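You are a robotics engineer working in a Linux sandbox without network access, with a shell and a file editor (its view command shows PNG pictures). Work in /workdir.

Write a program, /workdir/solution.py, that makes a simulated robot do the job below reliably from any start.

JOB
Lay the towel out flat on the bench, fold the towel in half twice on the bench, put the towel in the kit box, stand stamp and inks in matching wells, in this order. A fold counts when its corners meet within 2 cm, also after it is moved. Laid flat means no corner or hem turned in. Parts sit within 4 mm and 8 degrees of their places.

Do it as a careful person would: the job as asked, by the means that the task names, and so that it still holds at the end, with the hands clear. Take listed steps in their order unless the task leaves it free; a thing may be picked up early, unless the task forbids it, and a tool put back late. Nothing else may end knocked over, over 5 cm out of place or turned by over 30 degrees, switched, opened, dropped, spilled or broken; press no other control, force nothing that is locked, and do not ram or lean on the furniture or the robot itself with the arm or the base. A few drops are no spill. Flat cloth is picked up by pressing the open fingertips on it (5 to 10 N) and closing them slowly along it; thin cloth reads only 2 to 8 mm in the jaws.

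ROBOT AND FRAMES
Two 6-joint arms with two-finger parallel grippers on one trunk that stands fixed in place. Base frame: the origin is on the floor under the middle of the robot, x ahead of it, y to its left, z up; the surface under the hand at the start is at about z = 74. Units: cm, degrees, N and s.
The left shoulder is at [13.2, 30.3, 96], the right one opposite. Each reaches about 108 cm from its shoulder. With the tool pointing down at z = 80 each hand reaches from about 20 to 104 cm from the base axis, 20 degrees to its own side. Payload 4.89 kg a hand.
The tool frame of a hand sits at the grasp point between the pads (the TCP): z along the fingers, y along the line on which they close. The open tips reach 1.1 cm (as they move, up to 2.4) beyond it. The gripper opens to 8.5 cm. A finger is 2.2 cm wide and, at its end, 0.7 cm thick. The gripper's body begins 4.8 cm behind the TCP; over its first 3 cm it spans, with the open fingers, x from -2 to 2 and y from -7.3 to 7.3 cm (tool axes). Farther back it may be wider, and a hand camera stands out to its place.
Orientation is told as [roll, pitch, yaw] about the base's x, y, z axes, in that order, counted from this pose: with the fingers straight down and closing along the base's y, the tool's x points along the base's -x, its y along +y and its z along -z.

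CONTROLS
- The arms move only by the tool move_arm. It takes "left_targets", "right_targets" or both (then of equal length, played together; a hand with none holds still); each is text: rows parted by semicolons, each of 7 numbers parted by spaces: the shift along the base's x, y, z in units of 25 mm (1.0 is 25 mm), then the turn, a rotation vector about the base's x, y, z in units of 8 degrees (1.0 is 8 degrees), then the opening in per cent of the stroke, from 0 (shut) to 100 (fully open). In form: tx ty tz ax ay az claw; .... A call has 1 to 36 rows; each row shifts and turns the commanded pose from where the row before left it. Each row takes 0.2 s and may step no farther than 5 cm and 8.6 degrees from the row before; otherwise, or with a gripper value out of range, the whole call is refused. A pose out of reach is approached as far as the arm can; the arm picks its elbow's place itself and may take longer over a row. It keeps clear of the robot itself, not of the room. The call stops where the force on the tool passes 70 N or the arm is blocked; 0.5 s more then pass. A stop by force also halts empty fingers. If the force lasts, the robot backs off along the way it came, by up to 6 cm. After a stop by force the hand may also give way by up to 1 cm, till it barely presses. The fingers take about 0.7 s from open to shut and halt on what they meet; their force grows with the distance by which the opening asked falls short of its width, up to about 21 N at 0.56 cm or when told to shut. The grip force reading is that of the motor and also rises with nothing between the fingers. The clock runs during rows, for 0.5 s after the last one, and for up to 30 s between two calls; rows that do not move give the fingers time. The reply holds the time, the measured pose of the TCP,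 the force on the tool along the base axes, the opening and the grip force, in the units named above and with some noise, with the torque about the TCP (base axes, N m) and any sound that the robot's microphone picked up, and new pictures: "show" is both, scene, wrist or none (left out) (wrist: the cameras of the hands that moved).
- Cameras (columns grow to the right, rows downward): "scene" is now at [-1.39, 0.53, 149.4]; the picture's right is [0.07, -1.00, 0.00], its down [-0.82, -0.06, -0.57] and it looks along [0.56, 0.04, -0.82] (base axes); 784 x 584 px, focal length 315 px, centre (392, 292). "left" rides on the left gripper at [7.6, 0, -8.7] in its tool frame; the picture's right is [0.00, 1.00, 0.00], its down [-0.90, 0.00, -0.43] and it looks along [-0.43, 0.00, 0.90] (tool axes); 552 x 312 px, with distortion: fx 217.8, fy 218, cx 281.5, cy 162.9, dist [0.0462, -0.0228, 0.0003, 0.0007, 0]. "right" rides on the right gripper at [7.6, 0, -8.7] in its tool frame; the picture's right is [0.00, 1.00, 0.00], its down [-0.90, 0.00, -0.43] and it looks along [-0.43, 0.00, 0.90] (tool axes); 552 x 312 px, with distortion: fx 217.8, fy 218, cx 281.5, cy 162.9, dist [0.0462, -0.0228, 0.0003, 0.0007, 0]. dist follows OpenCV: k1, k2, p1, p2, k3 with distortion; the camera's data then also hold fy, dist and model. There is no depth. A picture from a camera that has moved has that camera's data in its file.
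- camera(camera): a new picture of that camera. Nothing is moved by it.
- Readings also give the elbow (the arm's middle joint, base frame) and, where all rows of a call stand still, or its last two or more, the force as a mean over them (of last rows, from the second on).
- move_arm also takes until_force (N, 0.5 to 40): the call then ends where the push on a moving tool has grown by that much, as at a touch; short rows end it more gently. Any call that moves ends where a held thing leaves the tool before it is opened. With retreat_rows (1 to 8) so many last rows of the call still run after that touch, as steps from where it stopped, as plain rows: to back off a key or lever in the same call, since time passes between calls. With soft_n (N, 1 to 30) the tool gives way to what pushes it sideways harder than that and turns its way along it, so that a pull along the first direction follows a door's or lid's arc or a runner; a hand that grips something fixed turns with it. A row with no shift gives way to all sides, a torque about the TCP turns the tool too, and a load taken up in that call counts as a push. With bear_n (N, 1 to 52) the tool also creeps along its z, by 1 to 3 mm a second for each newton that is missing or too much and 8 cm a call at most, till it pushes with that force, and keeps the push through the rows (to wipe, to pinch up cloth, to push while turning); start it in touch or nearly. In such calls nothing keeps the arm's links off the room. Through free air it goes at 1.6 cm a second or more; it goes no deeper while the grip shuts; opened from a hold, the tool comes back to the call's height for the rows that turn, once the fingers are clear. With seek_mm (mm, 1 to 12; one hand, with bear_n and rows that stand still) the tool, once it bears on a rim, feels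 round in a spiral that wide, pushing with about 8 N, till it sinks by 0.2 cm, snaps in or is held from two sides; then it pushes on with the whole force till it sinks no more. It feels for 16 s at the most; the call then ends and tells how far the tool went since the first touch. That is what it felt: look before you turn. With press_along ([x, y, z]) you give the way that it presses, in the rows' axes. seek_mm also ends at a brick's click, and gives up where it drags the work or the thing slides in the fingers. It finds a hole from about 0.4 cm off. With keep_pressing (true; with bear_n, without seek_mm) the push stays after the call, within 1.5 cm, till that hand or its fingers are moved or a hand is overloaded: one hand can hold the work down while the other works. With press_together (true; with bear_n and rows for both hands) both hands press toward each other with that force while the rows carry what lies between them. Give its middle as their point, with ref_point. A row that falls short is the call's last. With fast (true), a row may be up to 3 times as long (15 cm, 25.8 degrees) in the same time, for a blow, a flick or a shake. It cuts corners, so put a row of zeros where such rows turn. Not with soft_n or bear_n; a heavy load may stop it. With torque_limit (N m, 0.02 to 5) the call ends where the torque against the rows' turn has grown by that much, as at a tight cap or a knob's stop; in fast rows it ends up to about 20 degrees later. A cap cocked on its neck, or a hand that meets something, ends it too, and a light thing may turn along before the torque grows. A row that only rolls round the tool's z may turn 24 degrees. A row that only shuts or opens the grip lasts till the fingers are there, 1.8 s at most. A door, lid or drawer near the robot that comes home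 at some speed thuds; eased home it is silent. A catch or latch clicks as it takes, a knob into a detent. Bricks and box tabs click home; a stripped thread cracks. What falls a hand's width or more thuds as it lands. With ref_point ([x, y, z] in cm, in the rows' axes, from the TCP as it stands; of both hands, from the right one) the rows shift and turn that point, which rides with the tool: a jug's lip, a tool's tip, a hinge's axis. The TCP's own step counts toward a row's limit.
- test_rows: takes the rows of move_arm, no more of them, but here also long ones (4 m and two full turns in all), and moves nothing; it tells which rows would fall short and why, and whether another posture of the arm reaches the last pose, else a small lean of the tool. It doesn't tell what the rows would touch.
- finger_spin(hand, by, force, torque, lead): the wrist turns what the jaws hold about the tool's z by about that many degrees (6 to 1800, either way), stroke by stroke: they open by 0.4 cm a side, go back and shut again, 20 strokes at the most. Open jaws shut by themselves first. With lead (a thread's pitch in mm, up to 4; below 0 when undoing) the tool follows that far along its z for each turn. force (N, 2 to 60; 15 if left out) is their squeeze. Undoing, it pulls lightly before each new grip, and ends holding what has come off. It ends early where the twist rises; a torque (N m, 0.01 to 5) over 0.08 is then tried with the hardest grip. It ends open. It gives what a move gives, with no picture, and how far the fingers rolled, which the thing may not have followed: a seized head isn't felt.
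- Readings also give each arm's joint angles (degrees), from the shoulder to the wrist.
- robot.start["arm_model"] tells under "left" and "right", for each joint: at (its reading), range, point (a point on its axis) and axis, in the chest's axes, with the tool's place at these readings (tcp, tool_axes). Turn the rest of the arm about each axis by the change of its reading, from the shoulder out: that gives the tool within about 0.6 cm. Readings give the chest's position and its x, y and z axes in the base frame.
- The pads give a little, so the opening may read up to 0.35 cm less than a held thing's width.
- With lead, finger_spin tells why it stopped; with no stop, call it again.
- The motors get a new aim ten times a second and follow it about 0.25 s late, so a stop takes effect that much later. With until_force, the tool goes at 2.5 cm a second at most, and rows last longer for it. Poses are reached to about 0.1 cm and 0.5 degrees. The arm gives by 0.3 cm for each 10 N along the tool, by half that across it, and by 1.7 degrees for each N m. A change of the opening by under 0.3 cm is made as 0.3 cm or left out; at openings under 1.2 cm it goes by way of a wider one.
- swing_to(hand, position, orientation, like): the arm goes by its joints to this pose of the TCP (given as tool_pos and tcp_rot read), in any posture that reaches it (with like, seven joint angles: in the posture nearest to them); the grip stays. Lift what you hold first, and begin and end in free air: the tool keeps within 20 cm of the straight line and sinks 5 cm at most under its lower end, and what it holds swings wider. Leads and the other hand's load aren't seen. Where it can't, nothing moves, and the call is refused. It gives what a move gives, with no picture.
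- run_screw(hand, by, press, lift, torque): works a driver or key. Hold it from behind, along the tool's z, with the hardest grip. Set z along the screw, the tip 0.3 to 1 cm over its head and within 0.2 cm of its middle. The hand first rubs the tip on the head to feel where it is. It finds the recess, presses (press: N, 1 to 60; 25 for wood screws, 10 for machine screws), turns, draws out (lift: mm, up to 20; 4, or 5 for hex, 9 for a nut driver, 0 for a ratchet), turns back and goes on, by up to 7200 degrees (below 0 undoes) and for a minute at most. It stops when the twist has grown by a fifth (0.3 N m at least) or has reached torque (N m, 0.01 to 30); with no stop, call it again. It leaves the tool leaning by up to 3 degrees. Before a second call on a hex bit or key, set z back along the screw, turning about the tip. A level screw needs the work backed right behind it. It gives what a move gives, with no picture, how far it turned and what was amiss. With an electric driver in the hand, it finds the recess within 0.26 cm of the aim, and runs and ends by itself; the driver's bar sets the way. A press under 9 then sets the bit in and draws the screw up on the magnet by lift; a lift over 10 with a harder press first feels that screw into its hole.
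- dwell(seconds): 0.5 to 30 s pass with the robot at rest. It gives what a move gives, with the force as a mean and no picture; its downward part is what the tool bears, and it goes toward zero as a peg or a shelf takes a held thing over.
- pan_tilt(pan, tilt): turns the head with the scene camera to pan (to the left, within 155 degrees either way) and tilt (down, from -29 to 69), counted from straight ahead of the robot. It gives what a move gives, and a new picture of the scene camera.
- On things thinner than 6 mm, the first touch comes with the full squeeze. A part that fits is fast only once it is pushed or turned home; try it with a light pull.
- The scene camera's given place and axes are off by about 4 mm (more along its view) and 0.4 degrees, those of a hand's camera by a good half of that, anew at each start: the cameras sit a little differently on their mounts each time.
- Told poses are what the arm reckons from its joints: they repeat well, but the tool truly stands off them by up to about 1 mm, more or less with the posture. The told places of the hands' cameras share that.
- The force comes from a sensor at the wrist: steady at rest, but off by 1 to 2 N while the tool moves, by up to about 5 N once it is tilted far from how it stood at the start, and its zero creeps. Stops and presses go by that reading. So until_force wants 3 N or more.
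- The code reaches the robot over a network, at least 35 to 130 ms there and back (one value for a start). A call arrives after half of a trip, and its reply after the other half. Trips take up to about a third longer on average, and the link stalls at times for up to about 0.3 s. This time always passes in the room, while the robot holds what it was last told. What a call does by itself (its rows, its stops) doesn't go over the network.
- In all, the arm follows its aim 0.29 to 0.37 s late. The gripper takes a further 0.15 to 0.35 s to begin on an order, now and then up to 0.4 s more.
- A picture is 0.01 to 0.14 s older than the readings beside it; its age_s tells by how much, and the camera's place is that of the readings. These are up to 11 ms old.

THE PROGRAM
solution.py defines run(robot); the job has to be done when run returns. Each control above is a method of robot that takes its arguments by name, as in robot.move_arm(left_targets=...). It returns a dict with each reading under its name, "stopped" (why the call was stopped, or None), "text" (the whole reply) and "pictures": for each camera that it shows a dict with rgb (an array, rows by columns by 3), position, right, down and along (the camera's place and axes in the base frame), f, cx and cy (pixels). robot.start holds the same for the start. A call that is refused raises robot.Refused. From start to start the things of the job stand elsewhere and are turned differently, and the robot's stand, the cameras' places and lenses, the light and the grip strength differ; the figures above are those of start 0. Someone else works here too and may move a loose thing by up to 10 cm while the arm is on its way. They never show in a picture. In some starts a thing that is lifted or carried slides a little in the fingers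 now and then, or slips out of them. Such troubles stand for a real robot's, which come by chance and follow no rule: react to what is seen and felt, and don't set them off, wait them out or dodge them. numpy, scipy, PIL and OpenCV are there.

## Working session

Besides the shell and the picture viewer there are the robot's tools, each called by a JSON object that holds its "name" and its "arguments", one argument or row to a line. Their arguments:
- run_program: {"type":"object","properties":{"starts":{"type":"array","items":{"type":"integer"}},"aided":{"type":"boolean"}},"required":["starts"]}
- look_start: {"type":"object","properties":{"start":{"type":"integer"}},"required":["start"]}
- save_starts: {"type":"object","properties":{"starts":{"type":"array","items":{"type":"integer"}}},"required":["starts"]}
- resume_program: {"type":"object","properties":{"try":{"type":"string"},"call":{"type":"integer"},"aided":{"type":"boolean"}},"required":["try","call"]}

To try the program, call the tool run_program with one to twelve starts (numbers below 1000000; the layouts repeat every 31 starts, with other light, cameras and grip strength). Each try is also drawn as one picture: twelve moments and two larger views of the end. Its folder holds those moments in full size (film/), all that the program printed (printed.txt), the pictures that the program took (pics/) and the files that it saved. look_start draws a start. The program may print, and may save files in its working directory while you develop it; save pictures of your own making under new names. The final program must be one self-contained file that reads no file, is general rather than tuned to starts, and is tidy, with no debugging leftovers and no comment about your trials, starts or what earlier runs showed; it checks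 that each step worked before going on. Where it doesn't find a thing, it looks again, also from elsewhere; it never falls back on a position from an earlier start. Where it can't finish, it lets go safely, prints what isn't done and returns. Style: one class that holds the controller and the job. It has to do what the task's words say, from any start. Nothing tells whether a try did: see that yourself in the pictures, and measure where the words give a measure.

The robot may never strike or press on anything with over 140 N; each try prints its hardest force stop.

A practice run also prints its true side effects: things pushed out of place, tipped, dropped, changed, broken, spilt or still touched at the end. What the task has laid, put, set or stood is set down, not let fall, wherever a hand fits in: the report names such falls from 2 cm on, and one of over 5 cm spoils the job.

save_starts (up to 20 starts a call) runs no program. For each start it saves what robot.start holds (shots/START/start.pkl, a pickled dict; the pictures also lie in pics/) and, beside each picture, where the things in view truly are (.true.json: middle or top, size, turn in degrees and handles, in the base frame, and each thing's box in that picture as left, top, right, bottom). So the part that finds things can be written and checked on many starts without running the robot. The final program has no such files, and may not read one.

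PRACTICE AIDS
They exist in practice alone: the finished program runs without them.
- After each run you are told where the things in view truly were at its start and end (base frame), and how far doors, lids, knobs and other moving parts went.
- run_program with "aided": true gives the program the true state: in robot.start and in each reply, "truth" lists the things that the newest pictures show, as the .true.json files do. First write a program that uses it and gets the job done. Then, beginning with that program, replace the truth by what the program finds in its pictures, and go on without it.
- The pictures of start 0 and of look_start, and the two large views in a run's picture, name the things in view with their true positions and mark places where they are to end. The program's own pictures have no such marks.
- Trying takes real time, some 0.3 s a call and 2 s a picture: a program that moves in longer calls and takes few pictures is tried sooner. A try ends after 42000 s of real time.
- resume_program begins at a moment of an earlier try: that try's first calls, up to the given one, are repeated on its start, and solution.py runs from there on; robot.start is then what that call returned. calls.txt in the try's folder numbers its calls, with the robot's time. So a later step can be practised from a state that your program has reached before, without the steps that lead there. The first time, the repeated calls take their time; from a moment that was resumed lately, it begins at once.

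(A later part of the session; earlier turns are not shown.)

View /workdir/tmp/a.png

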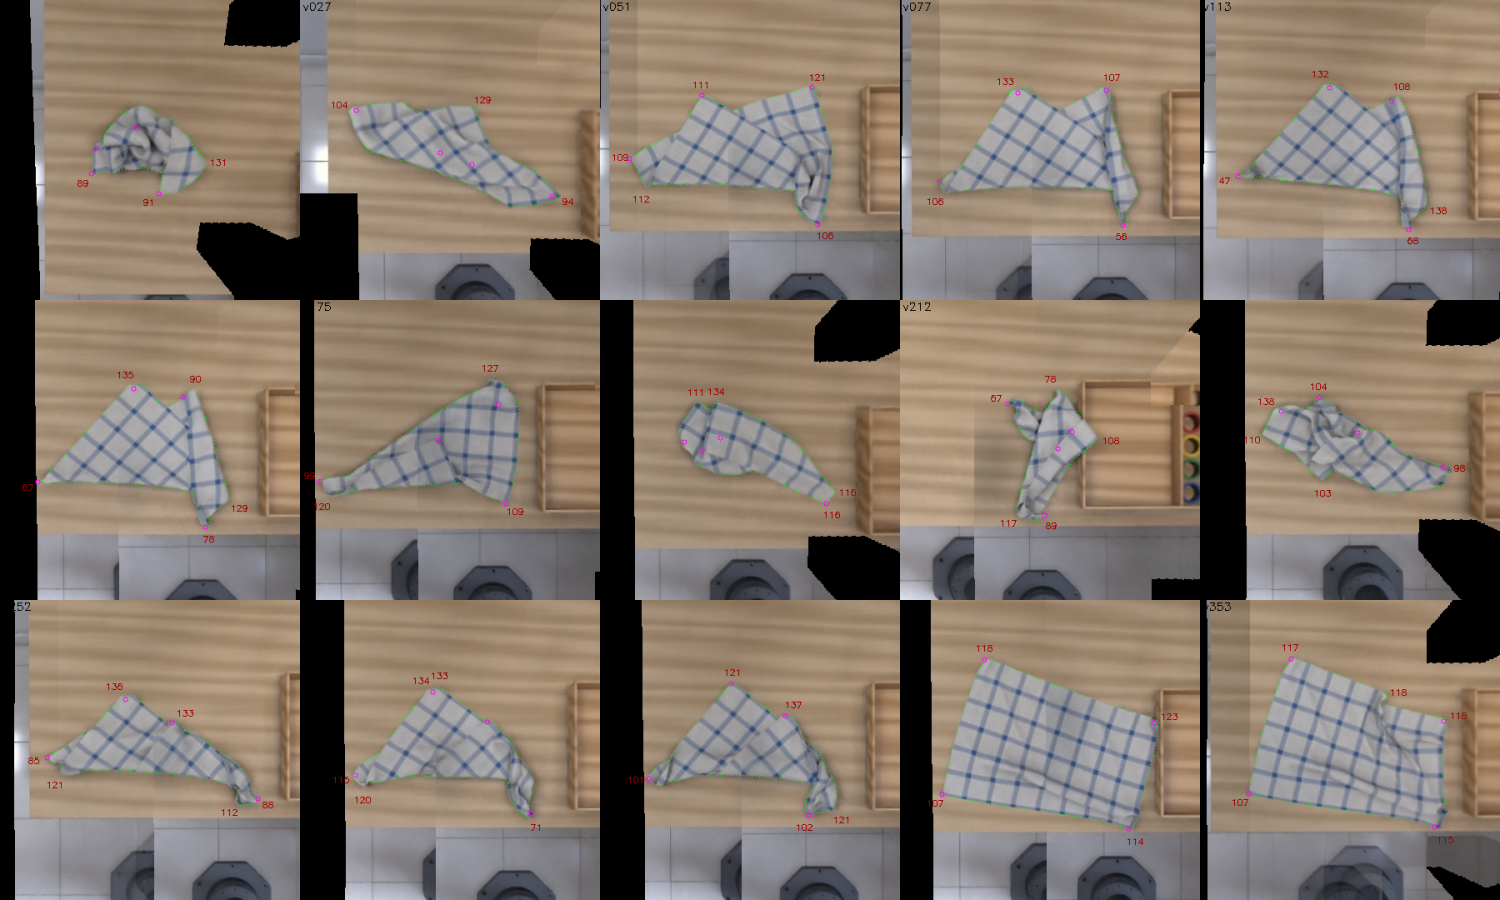

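```bash
cd /workdir && for s in 250 256 260 276 277; do echo "== $s"; grep -hE ">> (K (f2|bx)\.(hang|see|pin)|V (f2|bx)|PLAN)" runs/157_start$s/log.txt | sed 's/| top.*//; s/>> //' | tail -n $( [ $s = 256 -o $s = 276 ] && echo 10 || echo 5) | tr -s ' '; done; for s in 251 262 269 276; do echo "== $s";  grep -hE ">> (K f1.see|V f1|PLAN)" runs/157_start$s/log.txt | sed 's/>> //' | head -5 | sed -n '1p;4,5p' | tr -s ' '; done
```

```text
== 250
PLAN wall [75.7, 18.4, -89.9]>[83,19,0] c8.8 sense 1/-1 span 16.0 drop 21.7 [90,-7,-7,20] [90,14,14,0]
K f2.pin 310 len -0.6 0.4 -0.4 -0.6 out -0.0 0.1 -0.1 0.2 at 21.3 16.2 z 0.3 0.3 0.3 0.9 | 42.5/42.5 
K f2.hang 312 len -2.0 0.0 -0.0 -1.6 out 0.5 0.3 -0.3 1.5 at 22.3 16.2 | 2.2/2.8 
K f2.see 317 len -1.9 0.0 0.0 -1.7 out 1.0 0.0 0.0 2.3 at 21.2 17.3 z 0.9 0.0 0.9 1.0 | 2.9/3.0 
V f2 317 sides 25.0 18.3 24.2 17.4 miss 0.4 1.5 0.5 0.2 stray 1.2 area 444 cut 0
== 256
PLAN wall [55.7, 25.7, -88.1]>[44,20,90] c3.3 sense -1/-1 span 16.2 drop 21.8 [90,7,7,10] [-90,0,0,-20]
K f2.pin 197 len 0.4 0.2 -0.2 -0.3 out 0.5 0.0 -0.0 0.1 at 21.9 16.1 z 0.1 0.0 0.0 0.1 | 44.0/44.0 
K f2.hang 199 len 0.0 -0.1 0.1 -0.5 out 0.4 -0.1 0.1 0.2 at 22.3 16.0 | 2.4/2.5 
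K f2.see 207 len -0.5 -0.1 0.1 0.2 out 0.6 -0.2 0.2 0.1 at 20.7 17.4 z 0.0 0.3 0.6 0.7 | 0.9/1.1 
V f2 207 sides 17.4 24.0 17.5 24.0 miss 0.3 0.0 0.4 0.4 stray 0.3 area 424 cut 0
PLAN wall [44.6, 19.8, 90.2]>[54,-16,0] c1.8 sense 1/1 span 15.5 drop 21.2 [-90,0,0,10] [90,7,7,0]
K bx.pin 220 len -0.6 -0.1 0.1 0.0 out 0.6 -0.2 0.2 0.2 at 20.6 16.6 z 0.0 0.3 0.5 0.7 | 0.9/1.0 
K bx.hang 223 len 0.0 0.0 -0.0 -2.7 out 0.4 -0.1 0.1 2.0 at 22.1 16.2 | 3.0/4.0 
K bx.see 231 len -0.4 -0.1 0.1 -1.6 out 0.7 0.0 0.0 1.7 at 20.4 17.4 z 0.5 0.9 1.1 0.5 | 2.4/2.5 
V bx 231 sides 24.7 19.5 25.2 17.3 miss 0.3 1.0 2.0 0.1 stray 1.4 area 462 cut 0 depth -0.6
== 260
PLAN wall [72.4, 5.3, -90.3]>[77,19,0] c4.2 sense 1/1 span 15.7 drop 21.0 [-90,-7,-7,30] [90,14,14,10]
K f2.pin 378 len -1.0 -0.0 0.0 -0.1 out 0.4 0.1 -0.1 -0.2 at 21.6 16.2 z 0.1 0.0 0.0 0.4 | 43.2/43.2 
K f2.hang 380 len -5.4 0.1 -0.1 -4.1 out 5.6 -1.1 1.1 5.4 at 25.8 10.4 | 11.7/12.7 
K f2.see 385 len -6.4 -0.2 0.2 -1.8 out 3.0 -1.0 1.0 5.8 at 22.1 11.4 z 1.4 1.1 0.2 0.0 | 12.7/12.7 
V f2 385 sides 23.1 24.6 26.5 17.4 miss 0.6 0.5 4.8 0.2 stray 2.8 area 493 cut 0
== 276
PLAN brink [54.2, 25.8, -88.0]>[62,10,-1] c1.7 sense -1/-1 span 16.4 drop 22.0 [90,7,7,-30] [-90,0,0,-30]
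K f2.pin 250 len 1.0 -0.7 0.7 -0.5 out 0.8 -0.8 0.8 1.4 at 20.7 15.8 z 0.2 0.0 0.6 0.2 | 43.0/43.0 
K f2.hang 252 len 0.0 -0.2 0.2 -0.3 out 1.1 -0.6 0.6 1.0 at 22.0 15.7 | 3.1/3.1 
K f2.see 257 len -0.3 0.1 -0.1 -0.7 out 0.4 -0.1 0.1 0.5 at 21.8 17.3 z 0.0 0.8 1.1 1.0 | 1.0/1.2 
V f2 257 sides 24.5 17.8 24.8 17.6 miss 0.2 0.1 0.5 0.1 stray 0.3 area 445 cut 0
PLAN wall [61.4, 9.6, 0.6]>[64,-16,0] c0.3 sense 1/1 span 15.8 drop 21.8 [-90,0,0,10] [90,0,0,10]
K bx.pin 270 len -0.3 0.0 -0.0 -0.6 out 0.4 -0.2 0.2 0.6 at 21.3 16.0 z 0.0 0.8 1.1 0.9 | 1.1/1.2 
K bx.hang 272 len -0.3 0.1 -0.1 -1.9 out 0.3 -0.3 0.3 1.5 at 22.3 15.9 | 3.4/3.8 
K bx.see 280 len -0.5 0.1 -0.1 -1.5 out 0.5 -0.3 0.3 1.5 at 20.8 17.0 z 0.5 1.3 1.7 0.9 | 2.3/2.4 
V bx 280 sides 25.1 19.1 25.4 17.5 miss 0.2 0.8 1.5 0.0 stray 1.1 area 467 cut 0 depth -0.1
== 277
K f2.pin 192 len -0.8 -0.1 0.1 -1.3 out -0.2 0.0 -0.0 -0.0 at 21.5 16.0 z 1.6 0.1 0.0 0.8 | 42.9/42.9 
K f2.hang 194 len -1.5 -0.0 0.0 -2.1 out -1.2 -0.4 0.4 1.7 at 22.3 16.0 | 4.7/4.8 
K f2.see 202 len -1.2 -0.1 0.1 -1.9 out -0.1 -0.7 0.7 1.3 at 20.9 17.5 z 0.1 0.0 0.0 1.5 | 2.6/3.0 
V f2 202 sides 16.8 24.5 18.7 24.1 miss 0.3 0.3 1.5 1.3 stray 1.1 area 435 cut 0
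PLAN brink [66.6, 0.4, 3.6]>[64,-4,0] c2.6 sense 1/0 span 43.1 drop 14.9 [-90,0,0,30] [-90,0,0,30]
== 251
PLAN brink [68.1, 28.4, 1.6]>[59,28,0] c2.6 sense 1/0 span 43.3 drop 14.9 [-90,0,0,30] [-90,0,0,30]
K f1.see 153 [[-0.0,0.4,1.2],[-0.0,0.4,0.2]] | 0.4/1.3 | top 1.5 w 8.47 8.53
V f1 153 sides 17.6 48.3 17.1 48.0 miss 0.1 0.1 0.5 0.1 stray 1.4 area 830 cut 0
== 262
PLAN swing [76.6, 28.7, -1.7]>[66,2,-182] c7.4 sense -1/0 span 42.9 drop 14.8 [-90,0,0,-30] [-90,0,0,-30]
K f1.see 149 [[-0.3,-0.4,0.0],[-3.0,-3.6,0.0]] | 4.7/4.7 | top 0.7 w 8.53 8.53
V f1 149 sides 17.2 47.4 17.3 47.8 miss 0.4 0.1 0.0 0.6 stray 0.4 area 826 cut 0
== 269
PLAN swing [77.0, -3.6, -4.7]>[69,0,-185] c8.9 sense -1/0 span 42.8 drop 14.7 [-90,0,0,-30] [-90,0,0,-30]
K f1.see 302 [[-0.2,1.5,0.6],[4.4,1.4,0.0]] | 4.6/4.6 | top 2.5 w 8.53 8.53
V f1 302 sides 17.2 47.3 17.4 49.1 miss 0.5 0.2 0.0 2.0 stray 1.5 area 832 cut 0
== 276
PLAN swing [65.0, 25.0, 1.6]>[46,26,-178] c5.4 sense -1/0 span 43.1 drop 14.9 [-90,0,0,0] [-90,0,0,-30]
K f1.see 239 [[-0.5,-0.3,0.0],[-1.7,-1.9,0.2]] | 2.5/2.5 | top 1.1 w 8.53 8.53
V f1 239 sides 18.0 48.0 17.2 48.3 miss 0.6 0.2 0.0 0.6 stray 0.6 area 855 cut 0
```

```bash
cd /workdir && awk '$1>=214 && $1<=226' runs/157_start256/log.txt | sed 's/ r[0-9]* / /' | cut -c1-190; awk '$1>=266 && $1<=275' runs/157_start276/log.txt | sed 's/ r[0-9]* / /' | cut -c1-190; grep -h "K bx.hang\|K bx.pin\|K bx.see" runs/15[56]*/log.txt | sed 's/>> K //; s/| top[^w]*//' | tr -s ' '; cat dev/top.py | head -20
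```

```text
214 t539 box_towel/pick_up/travel  l[36.9,31.8,87.0,0.5,-0.4,-0.0] F[0.5,-0.2,-0.1] w4.64 r[52.7,7.8,87.0,180.0,-3.4,0.4] F[-0.9,0.9,0.4] w4.61 
215 t541 stow_towel/box_towel/pick_up  l[36.9,19.8,81.0,0.1,0.3,0.0] F[0.4,-0.5,-0.1] w4.64 r[52.7,19.9,80.9,180.4,-7.1,-0.1] F[-0.3,-0.1,0.2] w4.61 
216 t543 box_towel/pick_up/pinch_crease  l[36.9,21.7,77.1,-0.0,0.1,-3.8] F[0.4,-0.6,-0.1] w3.84 r[52.7,21.8,77.0,180.1,-6.9,-4.0] F[-0.3,0.5,0.6] w3.81 
217 t545 pick_up/pinch_crease/settle  l[36.9,21.7,74.0,0.5,0.0,-3.8] F[0.2,-0.2,1.5] w3.84 stopped in row 10 (left hand): the force on the tool changed by as much as was asked; the 
218 t548 pick_up/pinch_crease/settle  r[52.7,21.7,74.1,180.1,-6.8,-4.0] F[-0.6,0.8,1.2] w3.84 stopped in row 10 (right hand): the force on the tool changed by as much as was asked; the
219 t552 pick_up/pinch_crease/stroke  l[37.1,19.9,74.3,0.5,0.6,-5.0] F[3.2,2.1,9.0] w0.65 r[52.7,19.9,74.3,180.3,-6.9,-4.8] F[-1.1,2.2,10.5] w0.44 
220 t555 box_towel/pick_up/play  l[37.0,19.8,76.0,0.5,0.1,-5.1] F[3.1,-0.8,-0.4] w0.36 r[52.6,19.8,75.7,180.3,-7.0,-4.8] F[-2.8,0.2,-0.5] w0.36 
221 t557 stow_towel/box_towel/fly  l[37.0,19.8,80.0,0.0,0.1,0.2] F[3.4,-0.5,-0.7] w0.36 r[52.6,19.8,80.0,180.2,-7.2,-0.1] F[-3.0,0.8,-0.4] w0.36 
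222 t565 box_towel/fly/carry  l[26.5,-5.0,100.8,-80.1,-4.7,-0.1] F[1.3,-3.2,-0.3] w0.36 r[29.2,-20.3,100.8,98.8,-10.6,6.7] F[-0.9,3.8,-0.7] w0.32 
223 t567 box_towel/fly/carry  l[25.9,-8.6,100.8,-90.2,-10.1,0.0] F[0.5,-5.2,-0.3] w0.36 r[25.8,-24.2,100.9,88.7,-20.1,7.4] F[0.2,5.9,-0.7] w0.32 
224 t574 fly/draw_down/carry  l[54.0,-8.7,75.9,-89.9,-10.1,-0.3] F[0.6,-6.1,0.2] w0.36 r[54.2,-24.4,75.8,89.7,0.2,7.2] F[0.4,5.8,3.0] w0.32 
225 t576 fly/release_ridge/set_jaws  l[53.9,-8.8,76.0,-89.9,-10.1,-0.3] F[0.2,-0.8,-0.6] w1.77 r[54.1,-24.4,75.9,89.7,0.1,7.3] F[-0.1,0.3,0.4] w1.84 
226 t579 box_towel/fly/release_ridge  l[54.1,3.5,86.8,-89.8,-5.0,0.2] F[0.5,-1.0,-0.5] w5.08 r[54.2,-36.5,86.8,90.1,0.3,3.3] F[0.0,1.1,0.2] w5.03 
266 t652 box_towel/pick_up/pinch_crease  l[63.2,17.5,76.9,-89.4,-3.7,0.1] F[0.1,-0.5,0.7] w3.8 r[63.3,1.1,77.0,90.9,-3.8,-0.3] F[0.1,-0.2,-0.1] w3.84 
267 t654 pick_up/pinch_crease/settle  l[63.3,17.4,74.1,-89.4,-3.8,-0.0] F[-0.3,-0.2,2.2] w3.8 stopped in row 10 (left hand): the force on the tool changed by as much as was asked; the 
268 t657 pick_up/pinch_crease/settle  r[63.3,1.1,74.1,90.9,-3.9,-0.3] F[0.3,-0.4,1.9] w3.84 stopped in row 10 (right hand): the force on the tool changed by as much as was asked; the
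269 t661 pick_up/pinch_crease/stroke  l[61.5,17.4,74.3,-89.6,-4.6,-0.2] F[2.5,-1.1,9.7] w0.53 r[61.6,1.2,74.3,90.5,-4.4,0.3] F[2.5,-1.0,11.3] w0.88 
270 t664 box_towel/pick_up/play  l[61.3,17.4,75.8,-89.6,-4.8,-0.1] F[-0.1,-1.9,-0.5] w0.48 r[61.4,1.2,75.7,90.7,-4.7,-0.1] F[0.3,0.6,-0.8] w0.63 
271 t666 stow_towel/box_towel/fly  l[61.4,17.4,80.0,-89.4,0.1,0.2] F[0.1,-2.6,0.0] w0.48 r[61.4,1.1,80.0,90.7,0.0,-0.2] F[0.4,1.6,-1.0] w0.63 
272 t674 box_towel/fly/carry  l[34.9,-8.2,101.5,-89.3,0.1,0.0] F[0.6,-3.5,0.0] w0.48 r[35.0,-24.7,101.5,90.2,-0.0,0.6] F[0.3,3.8,-0.7] w0.63 
273 t681 fly/draw_down/carry  l[63.8,-8.0,75.9,-89.9,-10.1,-0.3] F[-0.4,-3.9,0.1] w0.48 r[63.9,-24.5,75.8,90.3,-10.1,-0.4] F[0.2,2.9,0.4] w0.63 
274 t682 fly/release_ridge/set_jaws  l[63.8,-8.0,75.7,-89.9,-10.1,-0.3] F[-0.1,-0.2,0.1] w1.76 r[64.0,-24.5,75.8,90.3,-10.1,-0.4] F[0.2,-0.5,0.3] w1.85 
275 t686 box_towel/fly/release_ridge  l[63.9,4.0,87.0,-89.8,-5.2,-0.1] F[-0.2,-0.7,0.2] w4.96 r[64.0,-36.5,86.9,90.3,-5.1,-0.2] F[0.1,0.2,-0.2] w5.04 
bx.pin 190 len -0.5 -0.2 0.2 -0.9 out -0.1 -0.4 0.4 -0.4 at 20.8 16.2 z 0.0 0.1 0.1 2.2 | 1.3/2.5 w 0.6 0.4
bx.hang 192 len -0.1 -0.1 0.1 -2.9 out -0.3 -0.1 0.1 0.6 at 22.3 16.3 | 5.0/5.7 w 0.36 0.36
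bx.see 200 len -0.5 -0.3 0.3 -2.0 out -0.1 -0.2 0.2 0.6 at 20.7 17.7 z 0.5 0.6 0.6 2.8 | 2.3/3.2 w 8.52 5.08
bx.pin 211 len -0.1 -0.1 0.1 -0.0 out 0.3 0.3 -0.3 -0.2 at 20.6 15.7 z 0.0 0.6 0.6 0.6 | 0.6/0.9 w 0.8 0.4
bx.hang 213 len 0.1 0.1 -0.1 -0.9 out 0.4 0.5 -0.5 0.8 at 21.9 15.5 | 1.8/2.1 w 0.4 0.35
bx.see 221 len -0.2 -0.1 0.1 -0.2 out 0.2 0.3 -0.3 -0.3 at 20.3 17.2 z 0.5 1.1 1.0 1.2 | 0.7/0.9 w 8.47 5.08
bx.pin 248 len -0.6 -0.1 0.1 -0.5 out -0.2 -0.4 0.4 0.6 at 21.2 16.1 z 0.0 0.0 0.1 0.3 | 1.1/1.2 w 0.32 0.41
bx.hang 250 len -0.5 0.0 0.0 -1.7 out -0.2 -0.2 0.2 0.9 at 22.7 15.9 | 1.6/2.0 w 0.32 0.41
bx.see 258 len -0.6 -0.1 0.1 -0.8 out -0.1 -0.2 0.2 0.5 at 21.0 18.0 z 0.5 0.5 0.7 0.8 | 1.0/1.0 w 8.53 4.99
bx.pin 168 len -1.0 -0.4 0.4 0.5 out 0.6 0.1 -0.1 0.2 at 21.4 16.2 z 0.0 0.0 0.4 0.6 | 1.5/1.6 w 0.64 0.35
bx.hang 171 len -0.2 -0.0 0.0 -0.8 out 0.0 0.1 -0.1 1.2 at 22.6 16.3 | 2.3/2.4 w 0.61 0.35
bx.see 179 len -0.6 -0.2 0.2 0.2 out 0.3 0.0 -0.0 0.4 at 21.3 17.3 z 0.5 0.6 1.0 1.1 | 0.9/1.0 w 8.51 4.96
bx.pin 190 len -0.5 -0.0 0.0 -0.8 out 0.1 -0.0 0.0 0.6 at 20.8 15.6 z 0.0 0.1 0.3 1.4 | 1.0/1.6 w 0.4 0.4
bx.hang 192 len -0.3 0.1 -0.1 -1.9 out -0.4 -0.0 0.0 1.4 at 22.3 16.0 | 4.5/4.8 w 0.4 0.4
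bx.see 200 len -0.4 0.0 -0.0 -0.7 out -0.1 -0.0 0.0 0.3 at 20.5 18.2 z 0.5 0.6 0.8 1.9 | 0.8/1.5 w 8.48 5.0
bx.pin 180 len -0.1 -0.2 0.2 -0.5 out 0.1 -0.4 0.4 2.0 at 21.1 15.6 z 0.0 0.2 0.4 0.0 | 2.4/2.4 w 0.36 0.41
bx.hang 182 len 0.3 -0.1 0.1 -2.0 out 0.1 -0.2 0.2 2.9 at 22.1 15.8 | 3.1/3.9 w 0.36 0.41
bx.see 190 len -0.1 -0.1 0.1 -1.4 out 0.4 -0.2 0.2 2.5 at 21.7 16.3 z 0.5 0.9 1.2 0.5 | 3.0/3.0 w 8.52 5.0
# rectified views with a 1 cm ruler: python3 dev/top.py X,Y,HALF 152_223:18 ...
import sys,json,glob,pickle,numpy as np,cv2
sys.path.insert(0,'dev'); from t5 import recs
ims=[]
for a in sys.argv[1:]:
    if ':' not in a: X,Y,h=map(float,a.split(',')); continue
    r,n=a.split(':'); d='runs/%s_start%s'%tuple(r.split('_')); n=int(n); S=list(recs(d))
    K=np.array([s for s in S if s[0]==n][0][3].get('towel',{}).get('own_corners',[]))
    cams=[s[0] for s in S if s[1] in('camera','pan_tilt')]; P=sorted(glob.glob(d+'/pics/*.png'))[-len(cams):]
    p=P[max(i for i,c in enumerate(cams) if c<=n)]; J=json.load(open(p[:-4]+'.json')); im=cv2.imread(p)
    A=np.array([J['right'],J['down'],J['along']]); c=np.array([X,Y]) if X else np.round(J['position'][:2]); N=400; s=N/2/h
    g=np.dstack([*np.mgrid[c[0]+h:c[0]-h:N*1j,c[1]+h:c[1]-h:N*1j],np.full((N,N),74.25)])
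    pr=lambda X:cv2.projectPoints(((X.reshape(-1,3)-J['position'])@A.T),np.zeros(3),np.zeros(3),np.array([[J['f'],0,J['cx']-.5],[0,J.get('fy',J['f']),J['cy']-.5],[0,0,1]]),np.array(J.get('dist',[0]*5),float))[0]
    o=cv2.remap(im,pr(g).reshape(N,N,2).astype('f'),None,cv2.INTER_CUBIC)
    for k in K: cv2.circle(o,(int((c[1]+h-k[1])*s),int((c[0]+h-k[0])*s)),3,(255,0,255))
    for x in range(int(c[0]-h),int(c[0]+h)+1):
        v=int((c[0]+h-x)*s); cv2.line(o,(N//2-2,v),(N//2+2,v),(0,0,255))
        if x%5==0: cv2.putText(o,str(x),(N//2+4,v+4),0,.35,(0,0,255))
    cv2.putText(o,a,(3,12),0,.45,(0,0,0)); ims.append(o)
m=min(len(ims),4)
```

```bash
cd /workdir && cat > dev/ten.py <<'EOF'
import sys,glob,re,json,numpy as np
for f in sorted(glob.glob('runs/%s/log.txt'%sys.argv[1])):
    last=None; T=None
    for l in open(f):
        m=re.search(r' l(\[.*?\]) F(\[.*?\]) w(\S+) r(\[.*?\]) F(\[.*?\]) w(\S+)',l)
        if m: last=[np.array(json.loads(x)) for x in m.groups()]
        if '>> PLAN' in l: plan=l.split()[2]; ll=' '.join(l.split()[-2:]); hd=re.search(r'>\[(.*?)\]',l[3:])[1]
        if re.match(r'>> K (f2|bx).(hang|pin)',l):
            u=last[0][:3]-last[3][:3]; u/=np.linalg.norm(u); t=(last[4]-last[1])@u/2
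            if 'pin' in l: T0=t
            else: T=t; W=l.split('w')[-1].strip(); H=l.split()[8]
        if re.match(r'>> K (f2|bx).see',l) and T is not None:
            w=l.split(); print(f[5:-8].replace('start',''),w[2][:2],plan,'T %.1f %.1f'%(T0,T),'w',W,'hang',H,'top',w[8],w[13],'bot',w[5],w[10],'gap',l.split('|')[1],ll); T=None
EOF
python3 dev/ten.py '15[567]*' | sort -k2,2 -s; cat > dev/f1.py <<'EOF'
import sys,glob,re,json,numpy as np,collections
R=collections.defaultdict(list)
for f in sorted(glob.glob('runs/%s/log.txt'%sys.argv[1])):
    plan=None
    for l in open(f):
        if '>> PLAN' in l and 'span 4' in l: plan=l.split()[2]; hd=json.loads(re.search(r'>(\[.*?\])',l[3:])[1]); T=[json.loads(x)[-1] for x in l.split()[-2:]]
        if l.startswith('>> K f1.see') and plan:
            R[plan,int(abs((hd[2]+180)%360-180)>90)].append('%s:%s'%(f[5:-8].replace('start',''),l.split('|')[1].strip().split('/')[0])); plan=None
for k,v in R.items(): print(k,*v)
EOF
python3 dev/f1.py '1[45]*'
```

```text
155_223 bx wall T 1.5 4.4 w 0.36 0.36 hang -2.9 top -2.0 0.6 bot -0.5 -0.1 gap  2.3/3.2  [-90,0,0,10] [90,0,0,10]
155_94 bx wall T 1.0 3.1 w 0.4 0.35 hang -0.9 top -0.2 -0.3 bot -0.2 0.2 gap  0.7/0.9  [-90,0,0,10] [90,0,0,10]
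156_156 bx wall T 1.9 4.3 w 0.32 0.41 hang -1.7 top -0.8 0.5 bot -0.6 -0.1 gap  1.0/1.0  [-90,0,0,10] [90,0,0,10]
156_200 bx wall T 0.2 0.3 w 0.61 0.35 hang -0.8 top 0.2 0.4 bot -0.6 0.3 gap  0.9/1.0  [-90,0,0,10] [90,0,0,10]
156_223 bx wall T 1.7 4.1 w 0.4 0.4 hang -1.9 top -0.7 0.3 bot -0.4 -0.1 gap  0.8/1.5  [-90,0,0,10] [90,0,0,10]
156_224 bx wall T 0.6 2.1 w 0.36 0.41 hang -2.0 top -1.4 2.5 bot -0.1 0.4 gap  3.0/3.0  [-90,0,0,10] [90,0,0,10]
157_256 bx wall T 2.9 5.6 w 0.36 0.32 hang -2.7 top -1.6 1.7 bot -0.4 0.7 gap  2.4/2.5  [-90,0,0,10] [90,7,7,0]
157_262 bx wall T 0.2 0.3 w 0.36 0.23 hang -3.1 top -0.8 3.0 bot -1.8 4.3 gap  7.9/8.4  [-90,0,0,10] [90,0,0,10]
157_276 bx wall T 1.2 3.7 w 0.48 0.63 hang -1.9 top -1.5 1.5 bot -0.5 0.5 gap  2.3/2.4  [-90,0,0,10] [90,0,0,10]
155_125 f2 brink T 0.4 1.5 w 0.2 0.56 hang -4.1 top -5.2 5.4 bot -5.2 5.7 gap  15.3/15.3  [-90,0,0,30] [90,7,7,30]
155_156 f2 brink T 1.9 0.3 w 0.23 0.2 hang -3.8 top -5.0 5.2 bot -4.5 4.0 gap  15.4/15.4  [-90,14,14,-30] [-90,-7,-7,-30]
155_187 f2 brink T -0.1 0.9 w 0.29 0.25 hang -3.7 top -4.6 5.2 bot -4.0 4.9 gap  12.3/12.3  [-90,14,14,-30] [-90,-7,-7,-30]
155_200 f2 wall T -0.3 2.2 w 0.19 0.32 hang 0.5 top 1.1 -5.1 bot -2.1 0.9 gap  6.8/6.8  [-90,-7,-7,30] [90,7,7,10]
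155_223 f2 brink T -0.2 1.2 w 0.4 0.32 hang -1.4 top -0.9 -0.4 bot -0.4 -0.1 gap  1.3/2.5  [-90,0,0,30] [90,7,7,30]
155_94 f2 brink T 0.1 1.2 w 0.35 0.47 hang -0.7 top -0.1 -0.1 bot -0.1 0.2 gap  0.7/0.9  [-90,0,0,30] [90,7,7,30]
156_156 f2 brink T 0.3 0.3 w 0.29 0.32 hang -1.8 top -0.8 0.2 bot -0.6 -0.2 gap  1.0/1.1  [-90,14,14,-30] [-90,-7,-7,-30]
156_200 f2 wall T -0.6 0.2 w 0.58 0.38 hang 0.0 top 0.5 0.0 bot -0.9 0.5 gap  1.5/1.6  [-90,-7,-7,30] [90,7,7,0]
156_223 f2 brink T 0.5 1.5 w 0.32 0.36 hang -1.4 top -0.8 0.4 bot -0.5 0.2 gap  0.9/1.6  [-90,14,14,-30] [-90,-7,-7,-30]
156_224 f2 brink T 1.2 2.5 w 0.44 0.41 hang -1.9 top -1.3 1.3 bot 0.1 0.3 gap  1.9/1.9  [90,7,7,-30] [-90,0,0,-30]
157_250 f2 wall T 0.0 0.3 w 0.32 0.28 hang -1.6 top -1.7 2.3 bot -1.9 1.0 gap  2.9/3.0  [90,-7,-7,20] [90,14,14,0]
157_256 f2 wall T 0.3 0.7 w 0.32 0.44 hang -0.5 top 0.2 0.1 bot -0.5 0.6 gap  0.9/1.1  [90,7,7,10] [-90,0,0,-20]
157_260 f2 wall T -0.3 -0.2 w 0.32 0.32 hang -4.1 top -1.8 5.8 bot -6.4 3.0 gap  12.7/12.7  [-90,-7,-7,30] [90,14,14,10]
157_262 f2 wall T 0.7 3.2 w 0.32 0.32 hang -0.4 top -0.6 0.2 bot -2.1 1.4 gap  2.9/2.9  [90,14,14,-30] [-90,-7,-7,-10]
157_276 f2 brink T 0.0 0.0 w 0.32 0.36 hang -0.3 top -0.7 0.5 bot -0.3 0.4 gap  1.0/1.2  [90,7,7,-30] [-90,0,0,-30]
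157_277 f2 wall T -0.7 -0.8 w 0.48 0.28 hang -2.1 top -1.9 1.3 bot -1.2 -0.1 gap  2.6/3.0  [-90,-7,-7,30] [-90,14,14,30]
('brink', 0) 140_201:0.3 140_215:0.4 140_220:0.2 140_223:0.5 141_108:2.2 141_156:2.7 141_182:0.4 141_187:2.2 141_201:3.8 141_215:0.7 141_223:1.0 142_108:0.8 142_120:0.6 142_156:0.8 142_182:0.3 142_187:0.3 142_201:0.7 142_223:0.5 143_108:0.6 143_182:0.9 143_187:0.9 143_201:1.0 143_223:1.0 144_108:0.3 144_120:1.8 144_156:3.5 144_182:0.3 144_187:1.2 144_201:0.9 144_215:0.9 144_223:1.4 144_94:1.5 144_97:1.6 145_120:0.8 145_125:1.3 145_151:0.5 145_156:1.1 145_182:0.6 145_187:0.9 145_215:0.6 145_223:0.3 145_94:0.8 146_125:0.7 146_151:0.8 146_156:0.9 146_182:9.3 146_187:0.4 146_201:3.7 146_215:0.3 146_223:1.9 146_97:0.7 147_125:1.7 147_151:1.0 147_156:0.8 147_182:0.6 147_187:0.6 147_201:1.0 147_215:1.6 147_223:0.5 147_97:0.2 155_125:0.7 155_156:0.4 155_187:1.3 155_201:3.9 155_223:1.4 155_94:0.4 156_125:0.4 156_151:0.3 156_156:1.0 156_223:0.4 156_94:0.6 157_251:0.5 157_267:0.6 157_277:0.7
('swing', 1) 140_204:0.7 140_208:0.8 140_224:0.3 141_204:4.6 141_208:3.6 141_217:4.0 141_224:3.6 142_217:0.7 142_224:0.3 143_217:0.2 143_224:0.3 144_217:0.3 144_224:0.6 146_217:0.4 146_224:0.5 155_200:3.5 156_200:0.3 156_224:0.5 157_250:1.0 157_256:0.7 157_260:0.7 157_262:4.7 157_266:0.3 157_269:4.7 157_276:2.5
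```

```bash
cd /workdir && python3 dev/top.py 45,-16,17 157_256:231 54,-16,17 157_276:280 72,19,17 157_250:317 0,0,22 157_266:170 && tail -22 runs/157_start266/log.txt | head -6 | cut -c1-200
```

```text
                   ~~~~~~~~~~~~~~~~^^^^^^^^^^^^^^^^^^^^^^^^^^^^^
  File "solution.py", line 1771, in fold_across
    plan = self.take_strip(crease)
  File "solution.py", line 1782, in take_strip
    if self.pick_up(plan, self.pinch_ridge):
       ~~~~~~~~~~~~^^^^^^^^^^^^^^^^^^^^^^^^
```

View /workdir/tmp/a.png

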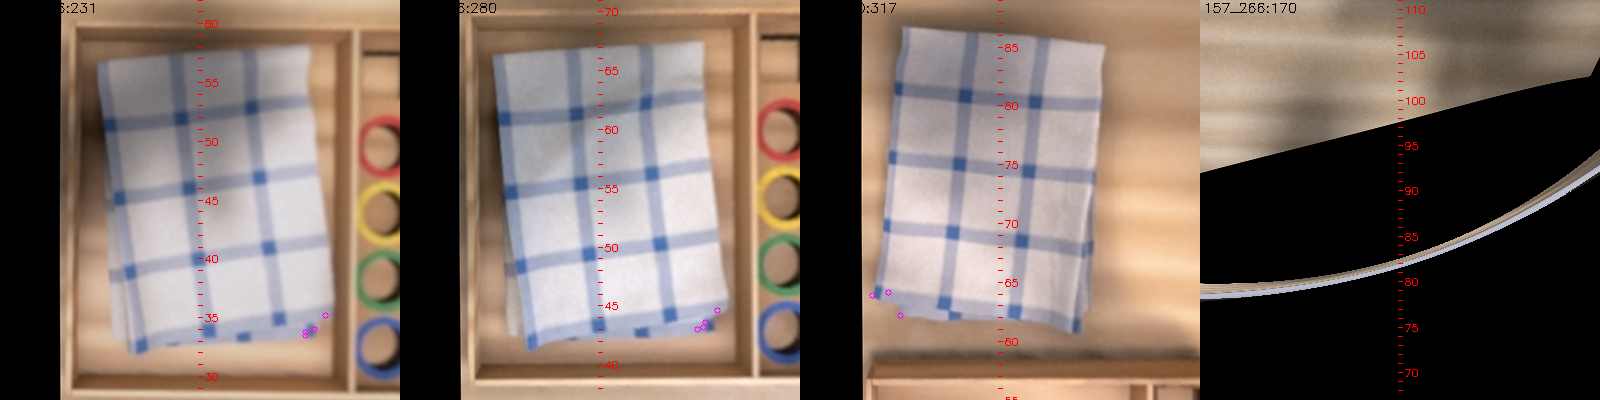

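```bash
cd /workdir && ls -d src_* notes* *.md 2>/dev/null; ls dev | tr '\n' ' '; echo; for r in $(ls runs | cut -d_ -f1 | sort -u); do cat runs/${r}_*/log.txt 2>/dev/null | grep -oE "^[0-9]+ t[0-9]+ r[0-9]+ [a-z_/]+" | cut -d' ' -f4 | tr '/' '\n' | sort -u | sed "s/$/ $r/"; done | awk '{if(!($1 in f))f[$1]=$2; l[$1]=$2} END{for(k in f) if(l[k]<150) print f[k]"-"l[k]":"k}' | sort | tr '\n' ' '
```

```text
src_bak_104
src_bak_125
src_bak_133
src_bak_139
src_bak_140
src_bak_142
src_bak_154
src_bak_156
a.py at.py b.py b.sh base.py bot.py build.sh bx.py byc.py byc2.py cal.py core.py cr.py crop.py cz.py e1.py e2.py e3.py e4.py e5.py ed.py f1.py f2.py f3.py f4.py fl.py g.sh g1.py g2.py gaps.py gs.py harness.py hc.py k.sh kc.py keys.py last.sh lc.py lint.py lp.sh lq.py ly.py m1.py m2.py m3.py maps.py mk.py mont.py nudge.py off.py own.py p.py pad.py pin.py pl.sh pp.py ps.py q.py q.sh r.py r2.py r3.py rel.py rep.py rl.sh rz.py rz2.py save.py saved.py sc.py seq.py sh.py sil.py sk.py slip.py sm.py sp.py sp2.py st.py sum.sh t1.py t2.py t3.py t4.py t5.py t6.py t7.py t8.py ten.py top.py v.py v.sh v144.py v145.py v146.py v147.py v2.sh vis.py vs.py w.sh w1.py w2.py w3.py w4.py w5.py w6.py w7.py w8.py w9.py x.py x1.py x2.py x3.py y.py z.py zm.py zoom.py 
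009-009:close_slowly 009-009:lower_into 009-009:pick_part 009-104:clasp 009-104:find_pot 009-104:find_stamp 009-104:find_well 009-104:seat 009-104:top_felt 009-104:view_from 010-104:insert 010-104:let_go_of_part 010-104:pick_stamp 010-104:set_down 011-104:squeeze 030-044:take_edge 030-092:inspect 031-049:draw_in 031-049:fold_crosswise 034-133:fetch 037-037:press 037-037:sweep 037-044:hover 038-038:brush 039-044:scoop 039-044:scoop_at 040-044:lay_out 045-045:lower_into_bay 045-045:release_end 045-045:take_end 045-049:turn_over 046-049:clasp_end 046-049:find_brink 046-049:jut_out 046-049:take_crease 053-075:halve 066-075:pinch_edge 066-133:pinch_ruck 069-072:stand_on 080-080:check_pad 080-080:ease_jaws 099-104:press_fold 104-104:pick_pot 105-105:press_pad 124-124:rise_off 124-139:gather 125-139:to_height 128-129:regrip 
```

```bash
cd /workdir && cat dev/nudge.py | cut -c1-220; grep -l "nudge\|NUDGE" runs/*/log.txt | cut -d/ -f2 | cut -d_ -f1 | uniq -c | tr '\n' ' '; grep -h ">>.*\(nudge\|NUDGE\)" runs/*/log.txt | sed 's/| top.*//' | tr -s ' ' | head -20 | cut -c1-140
```

```text
# which calls moved things other than the towel
import sys,glob; sys.path.insert(0,'dev'); from t5 import *
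for run in sorted(r for a in sys.argv[1:] for r in glob.glob('runs/'+a+'*')):
    L={int(l.split()[0]):l.split()[3] for l in open(run+'/log.txt') if l[0].isdigit() and len(l.split())>3}; last={}
    for n,c,s,T,_ in recs(run):
        for k,t in T.items():
            if 'towel' in k or 'centre' not in t or '_top' in k: continue
            v=np.array([*t['centre'],t.get('yaw',0)/10,t.get('tilt',0)/10])
            if k in last and np.abs(v-last[k][1]).max()>0.45 and not any('seat' in x or 'insert' in x or 'part' in x or 'clasp' in x or 'pick' in x for m,x in L.items() if n-25<m<=n):
                print(run[5:],k,n,v-last[k][1])
            if k not in last or np.abs(v-last[k][1]).max()>0.45: last[k]=(n,v)
```

```bash
cd /workdir && python3 dev/vs.py 157_260:60-240 157_276:25-110 && awk '$1>=203 && $1<=232' runs/157_start251/log.txt | sed 's/ r[0-9]* / /; s/F\[[^]]*\]//g' | grep -v " left $\| right $" | cut -c1-210 | head -9
```

```text
203 t466 take/pinch/stroke  l[81.1,14.6,74.2,-109.6,-1.7,0.6]  w0.29 
204 t468 take/pinch/lift  l[80.9,14.6,75.3,-109.6,-1.7,0.6]  w0.23 
205 t476 draw_out/trail/carry  l[93.6,52.7,132.5,-49.6,38.2,4.5]  w0.23 
206 t483 draw_out/trail/carry  l[57.1,8.9,75.5,-49.6,-0.0,-0.1]  w0.23 
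207 t484 trail/release/set_jaws  l[57.1,8.9,75.5,-49.6,-0.0,-0.1]  w1.57 
208 t486 draw_out/trail/release  l[54.8,6.3,82.0,-49.6,-0.3,0.2]  w1.57 
209 t488 release/shake_off/set_jaws  l[54.8,6.3,82.0,-49.6,-0.3,0.2]  w8.53 
210 t489 release/shake_off/lift  l[54.8,6.3,87.0,-49.6,-0.3,0.2]  w8.53 
211 t492 find_towel/look_at/travel  l[66.0,38.2,114.4,-90.0,-0.1,-0.4]  w8.53 
```

View /workdir/tmp/a.png

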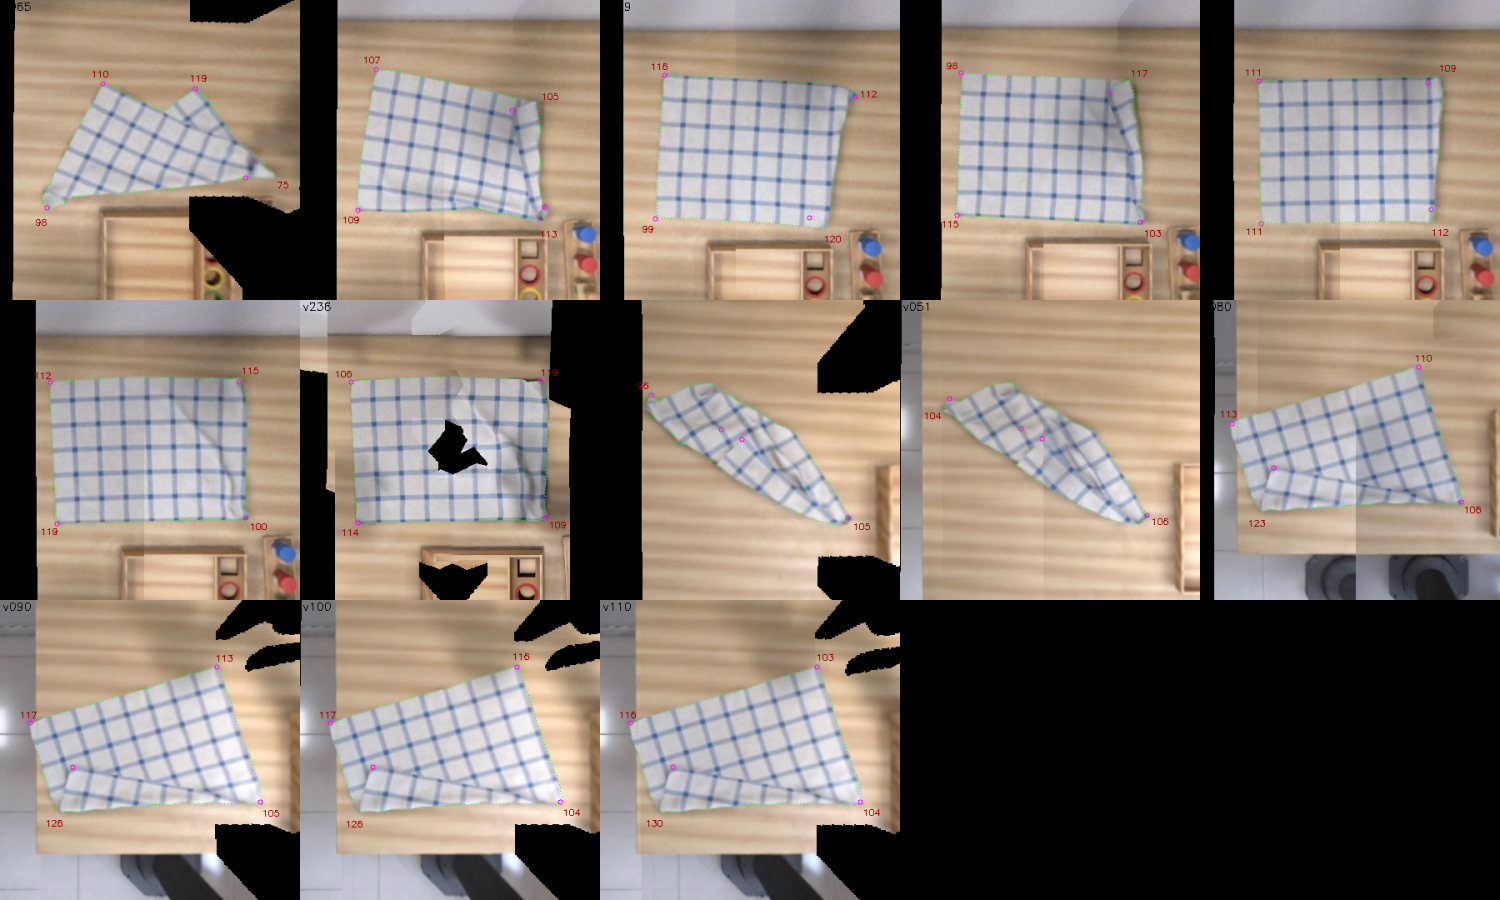

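```bash
cd /workdir && awk '$1>=63 && $1<=72' runs/157_start265/log.txt | sed 's/ r[0-9]* / /; s/F\[[^]]*\]//g; s/\.[0-9]\([],]\)/\1/g' | cut -c1-130; grep -B2 "spread FAILED" runs/157_start251/log.txt | grep -v "^--" | sed 's/ r[0-9]* / /; s/F\[[^]]*\]//g; s/\.[0-9]\([],]\)/\1/g' | cut -c1-220; grep -A6 "PLAN swing.*c14.1" runs/157_start266/log.txt | head -4 | sed 's/F\[[^]]*\]//g'; grep "@site" runs/157_start26[56]/log.txt; cat dev/off.py | cut -c1-200
```

```text
63 t157 spread/fling/carry  l[83,50,106,78,33,1]  w0.2 r[71,-5,106,-101,19,6]  w0.2 
64 t160 spread/fling/play  l[90,49,86,78,33,1]  w0.2 r[78,-6,86,-102,19,6]  w0.2 
65 t165 open_up/spread/carry  l[73,52,75,18,10,-33]  w0.2 r[64,11,75,-42,23,26]  w0.24 
66 t167 open_up/spread/release_corners  r[63,10,74,-42,-0,-0]  w0.09 
67 t168 release_corners/release/set_jaws  l[73,52,75,18,10,-33]  w1.61 r[63,10,74,-42,-0,0]  w1.61 
68 t171 spread/release_corners/release  l[71,56,82,18,-0,-0]  w1.61 r[63,10,82,-42,-0,0]  w1.61 
69 t173 release/shake_off/set_jaws  l[71,56,82,18,-0,-0]  w8.47 r[63,10,82,-42,-0,0]  w8.51 
70 t175 release/shake_off/lift  l[71,56,87,18,-0,-0]  w8.47 r[63,10,87,-42,-0,0]  w8.51 
71 t179 find_towel/look_at/travel  l[81,36,114,-90,3,-0]  w8.47 
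72 t179 lay_flat/find_towel/look_at left 
214 t500 close_up/travel/park  l[48,55,100,0,0,-0]  w8.53 r[48,-38,100,-0,-0,0]  w8.53 
215 t504 take/close_up/travel  l[92,36,85,-36,0,0]  w8.53 r[51,21,85,62,0,-0]  w8.53 
>> spread FAILED at 215 a hand did not get to its place
224 t526 close_up/travel/park  l[48,55,99,-0,0,-0]  w8.53 r[48,-38,99,-0,-0,-0]  w8.53 
225 t530 take/close_up/travel  l[92,36,85,-37,0,0]  w8.53 r[51,21,85,67,0,-0]  w8.53 
>> spread FAILED at 225 a hand did not get to its place
234 t551 close_up/travel/park  l[47,56,100,-0,0,-0]  w8.53 r[48,-38,100,0,0,-0]  w8.53 
235 t555 take/close_up/travel  l[88,38,86,-32,-0,0]  w8.53 r[50,14,86,58,-0,-0]  w8.53 stopped in row 16 (left hand): the arm was blocked (arm near the other arm); the commanded
>> spread FAILED at 235 stopped in row 16 (left hand): the arm was blocked (arm near the other arm); the commanded
243 t571 close_up/travel/park  l[48,56,100,-0,0,0]  w8.47 r[48,-38,100,-0,0,-0]  w8.47 
244 t575 take/close_up/travel  l[89,37,86,-34,-0,-0]  w8.53 r[50,16,86,63,-0,-0]  w8.47 stopped in row 16 (left hand): the arm was blocked (arm near the other arm); the commanded
>> spread FAILED at 244 stopped in row 16 (left hand): the arm was blocked (arm near the other arm); the commanded
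277 t656 spread/fling/play  l[72,51,90,90,5,0]  w0.09 r[72,8,90,-89,26,15]  w0.2 
278 t658 open_up/spread/carry  l[62,51,83,63,12,-13]  w0.0 r[62,7,83,-63,19,16]  w0.2 stopped in row 7 (left hand): the held thing left the tool; the commanded pose is now the 
>> spread FAILED at 278 stopped in row 7 (left hand): the held thing left the tool; the commanded pose is now the 
>> PLAN swing [81.0, -10.0, -75.1]>[80,18,90] c14.1 sense -1/-1 span 16.1 drop 21.7 [90,21,21,-30] [90,0,18,20]
168 t433 r834 stow_towel/fold_across/take_strip scene 
>> K f2.start 168 len  0.3  0.2 -0.2 -0.4 out  0.1 -0.1  0.1  0.0 at 23.8 16.1 z  0.3  0.0  0.0  0.6 | 47.7/47.7 | top 0.8 w 8.53 8.53
169 t448 r836 pick_up/stand_on_hem/travel  r[100.3,-4.3,93.1,14.7,27.8,11.3]  w8.53 
runs/157_start265/log.txt:>> @site [84. 28.] -5.0
runs/157_start266/log.txt:>> @site [87.  4.] 0.0
import sys,json,glob,pickle,numpy as np,cv2,runpy
sys.path.insert(0,'/workdir/dev'); from t5 import recs
from types import SimpleNamespace
import core; from core import *
np.set_printoptions(precision=2,suppress=True,linewidth=170)
def load(run,n):
    """the job as it was at call n, and the picture of that call"""
    d='/workdir/runs/%s_start%s'%tuple(run.split('_')); S=list(recs(d)); r=[s for s in S if s[0]==n][0]
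    j=KitJob(SimpleNamespace(start=r[2])); fs=sorted(glob.glob(d+'/ctx*.pkl')); vars(j).update(pickle.load(open(([f for f in fs if int(f[-7:-4])<=n] or fs[:1])[-1],'rb')))
    cams=[s[0] for s in S if s[1] in('camera','pan_tilt')]; p=sorted(glob.glob(d+'/pics/*.png'))[-len(cams):][max(i for i,c in enumerate(cams) if c<=n)]
    J=json.load(open(p[:-4]+'.json')); J['rgb']=cv2.imread(p)[...,::-1]; j.truth=r[3]
    return j,j.prepared(p[:-4].split('_')[-1],J)

def job(s):
    for d in sorted(glob.glob('/workdir/runs/*_start*'),reverse=True):
        fs=sorted(glob.glob(d+'/ctx*.pkl'))
        if int(d.split('start')[1])%31==s and fs:
            j=KitJob(SimpleNamespace(start=next(iter(recs(d)))[2],Refused=KeyError)); vars(j).update(pickle.load(open(fs[0],'rb')))
            if j.site is not None: return j
```

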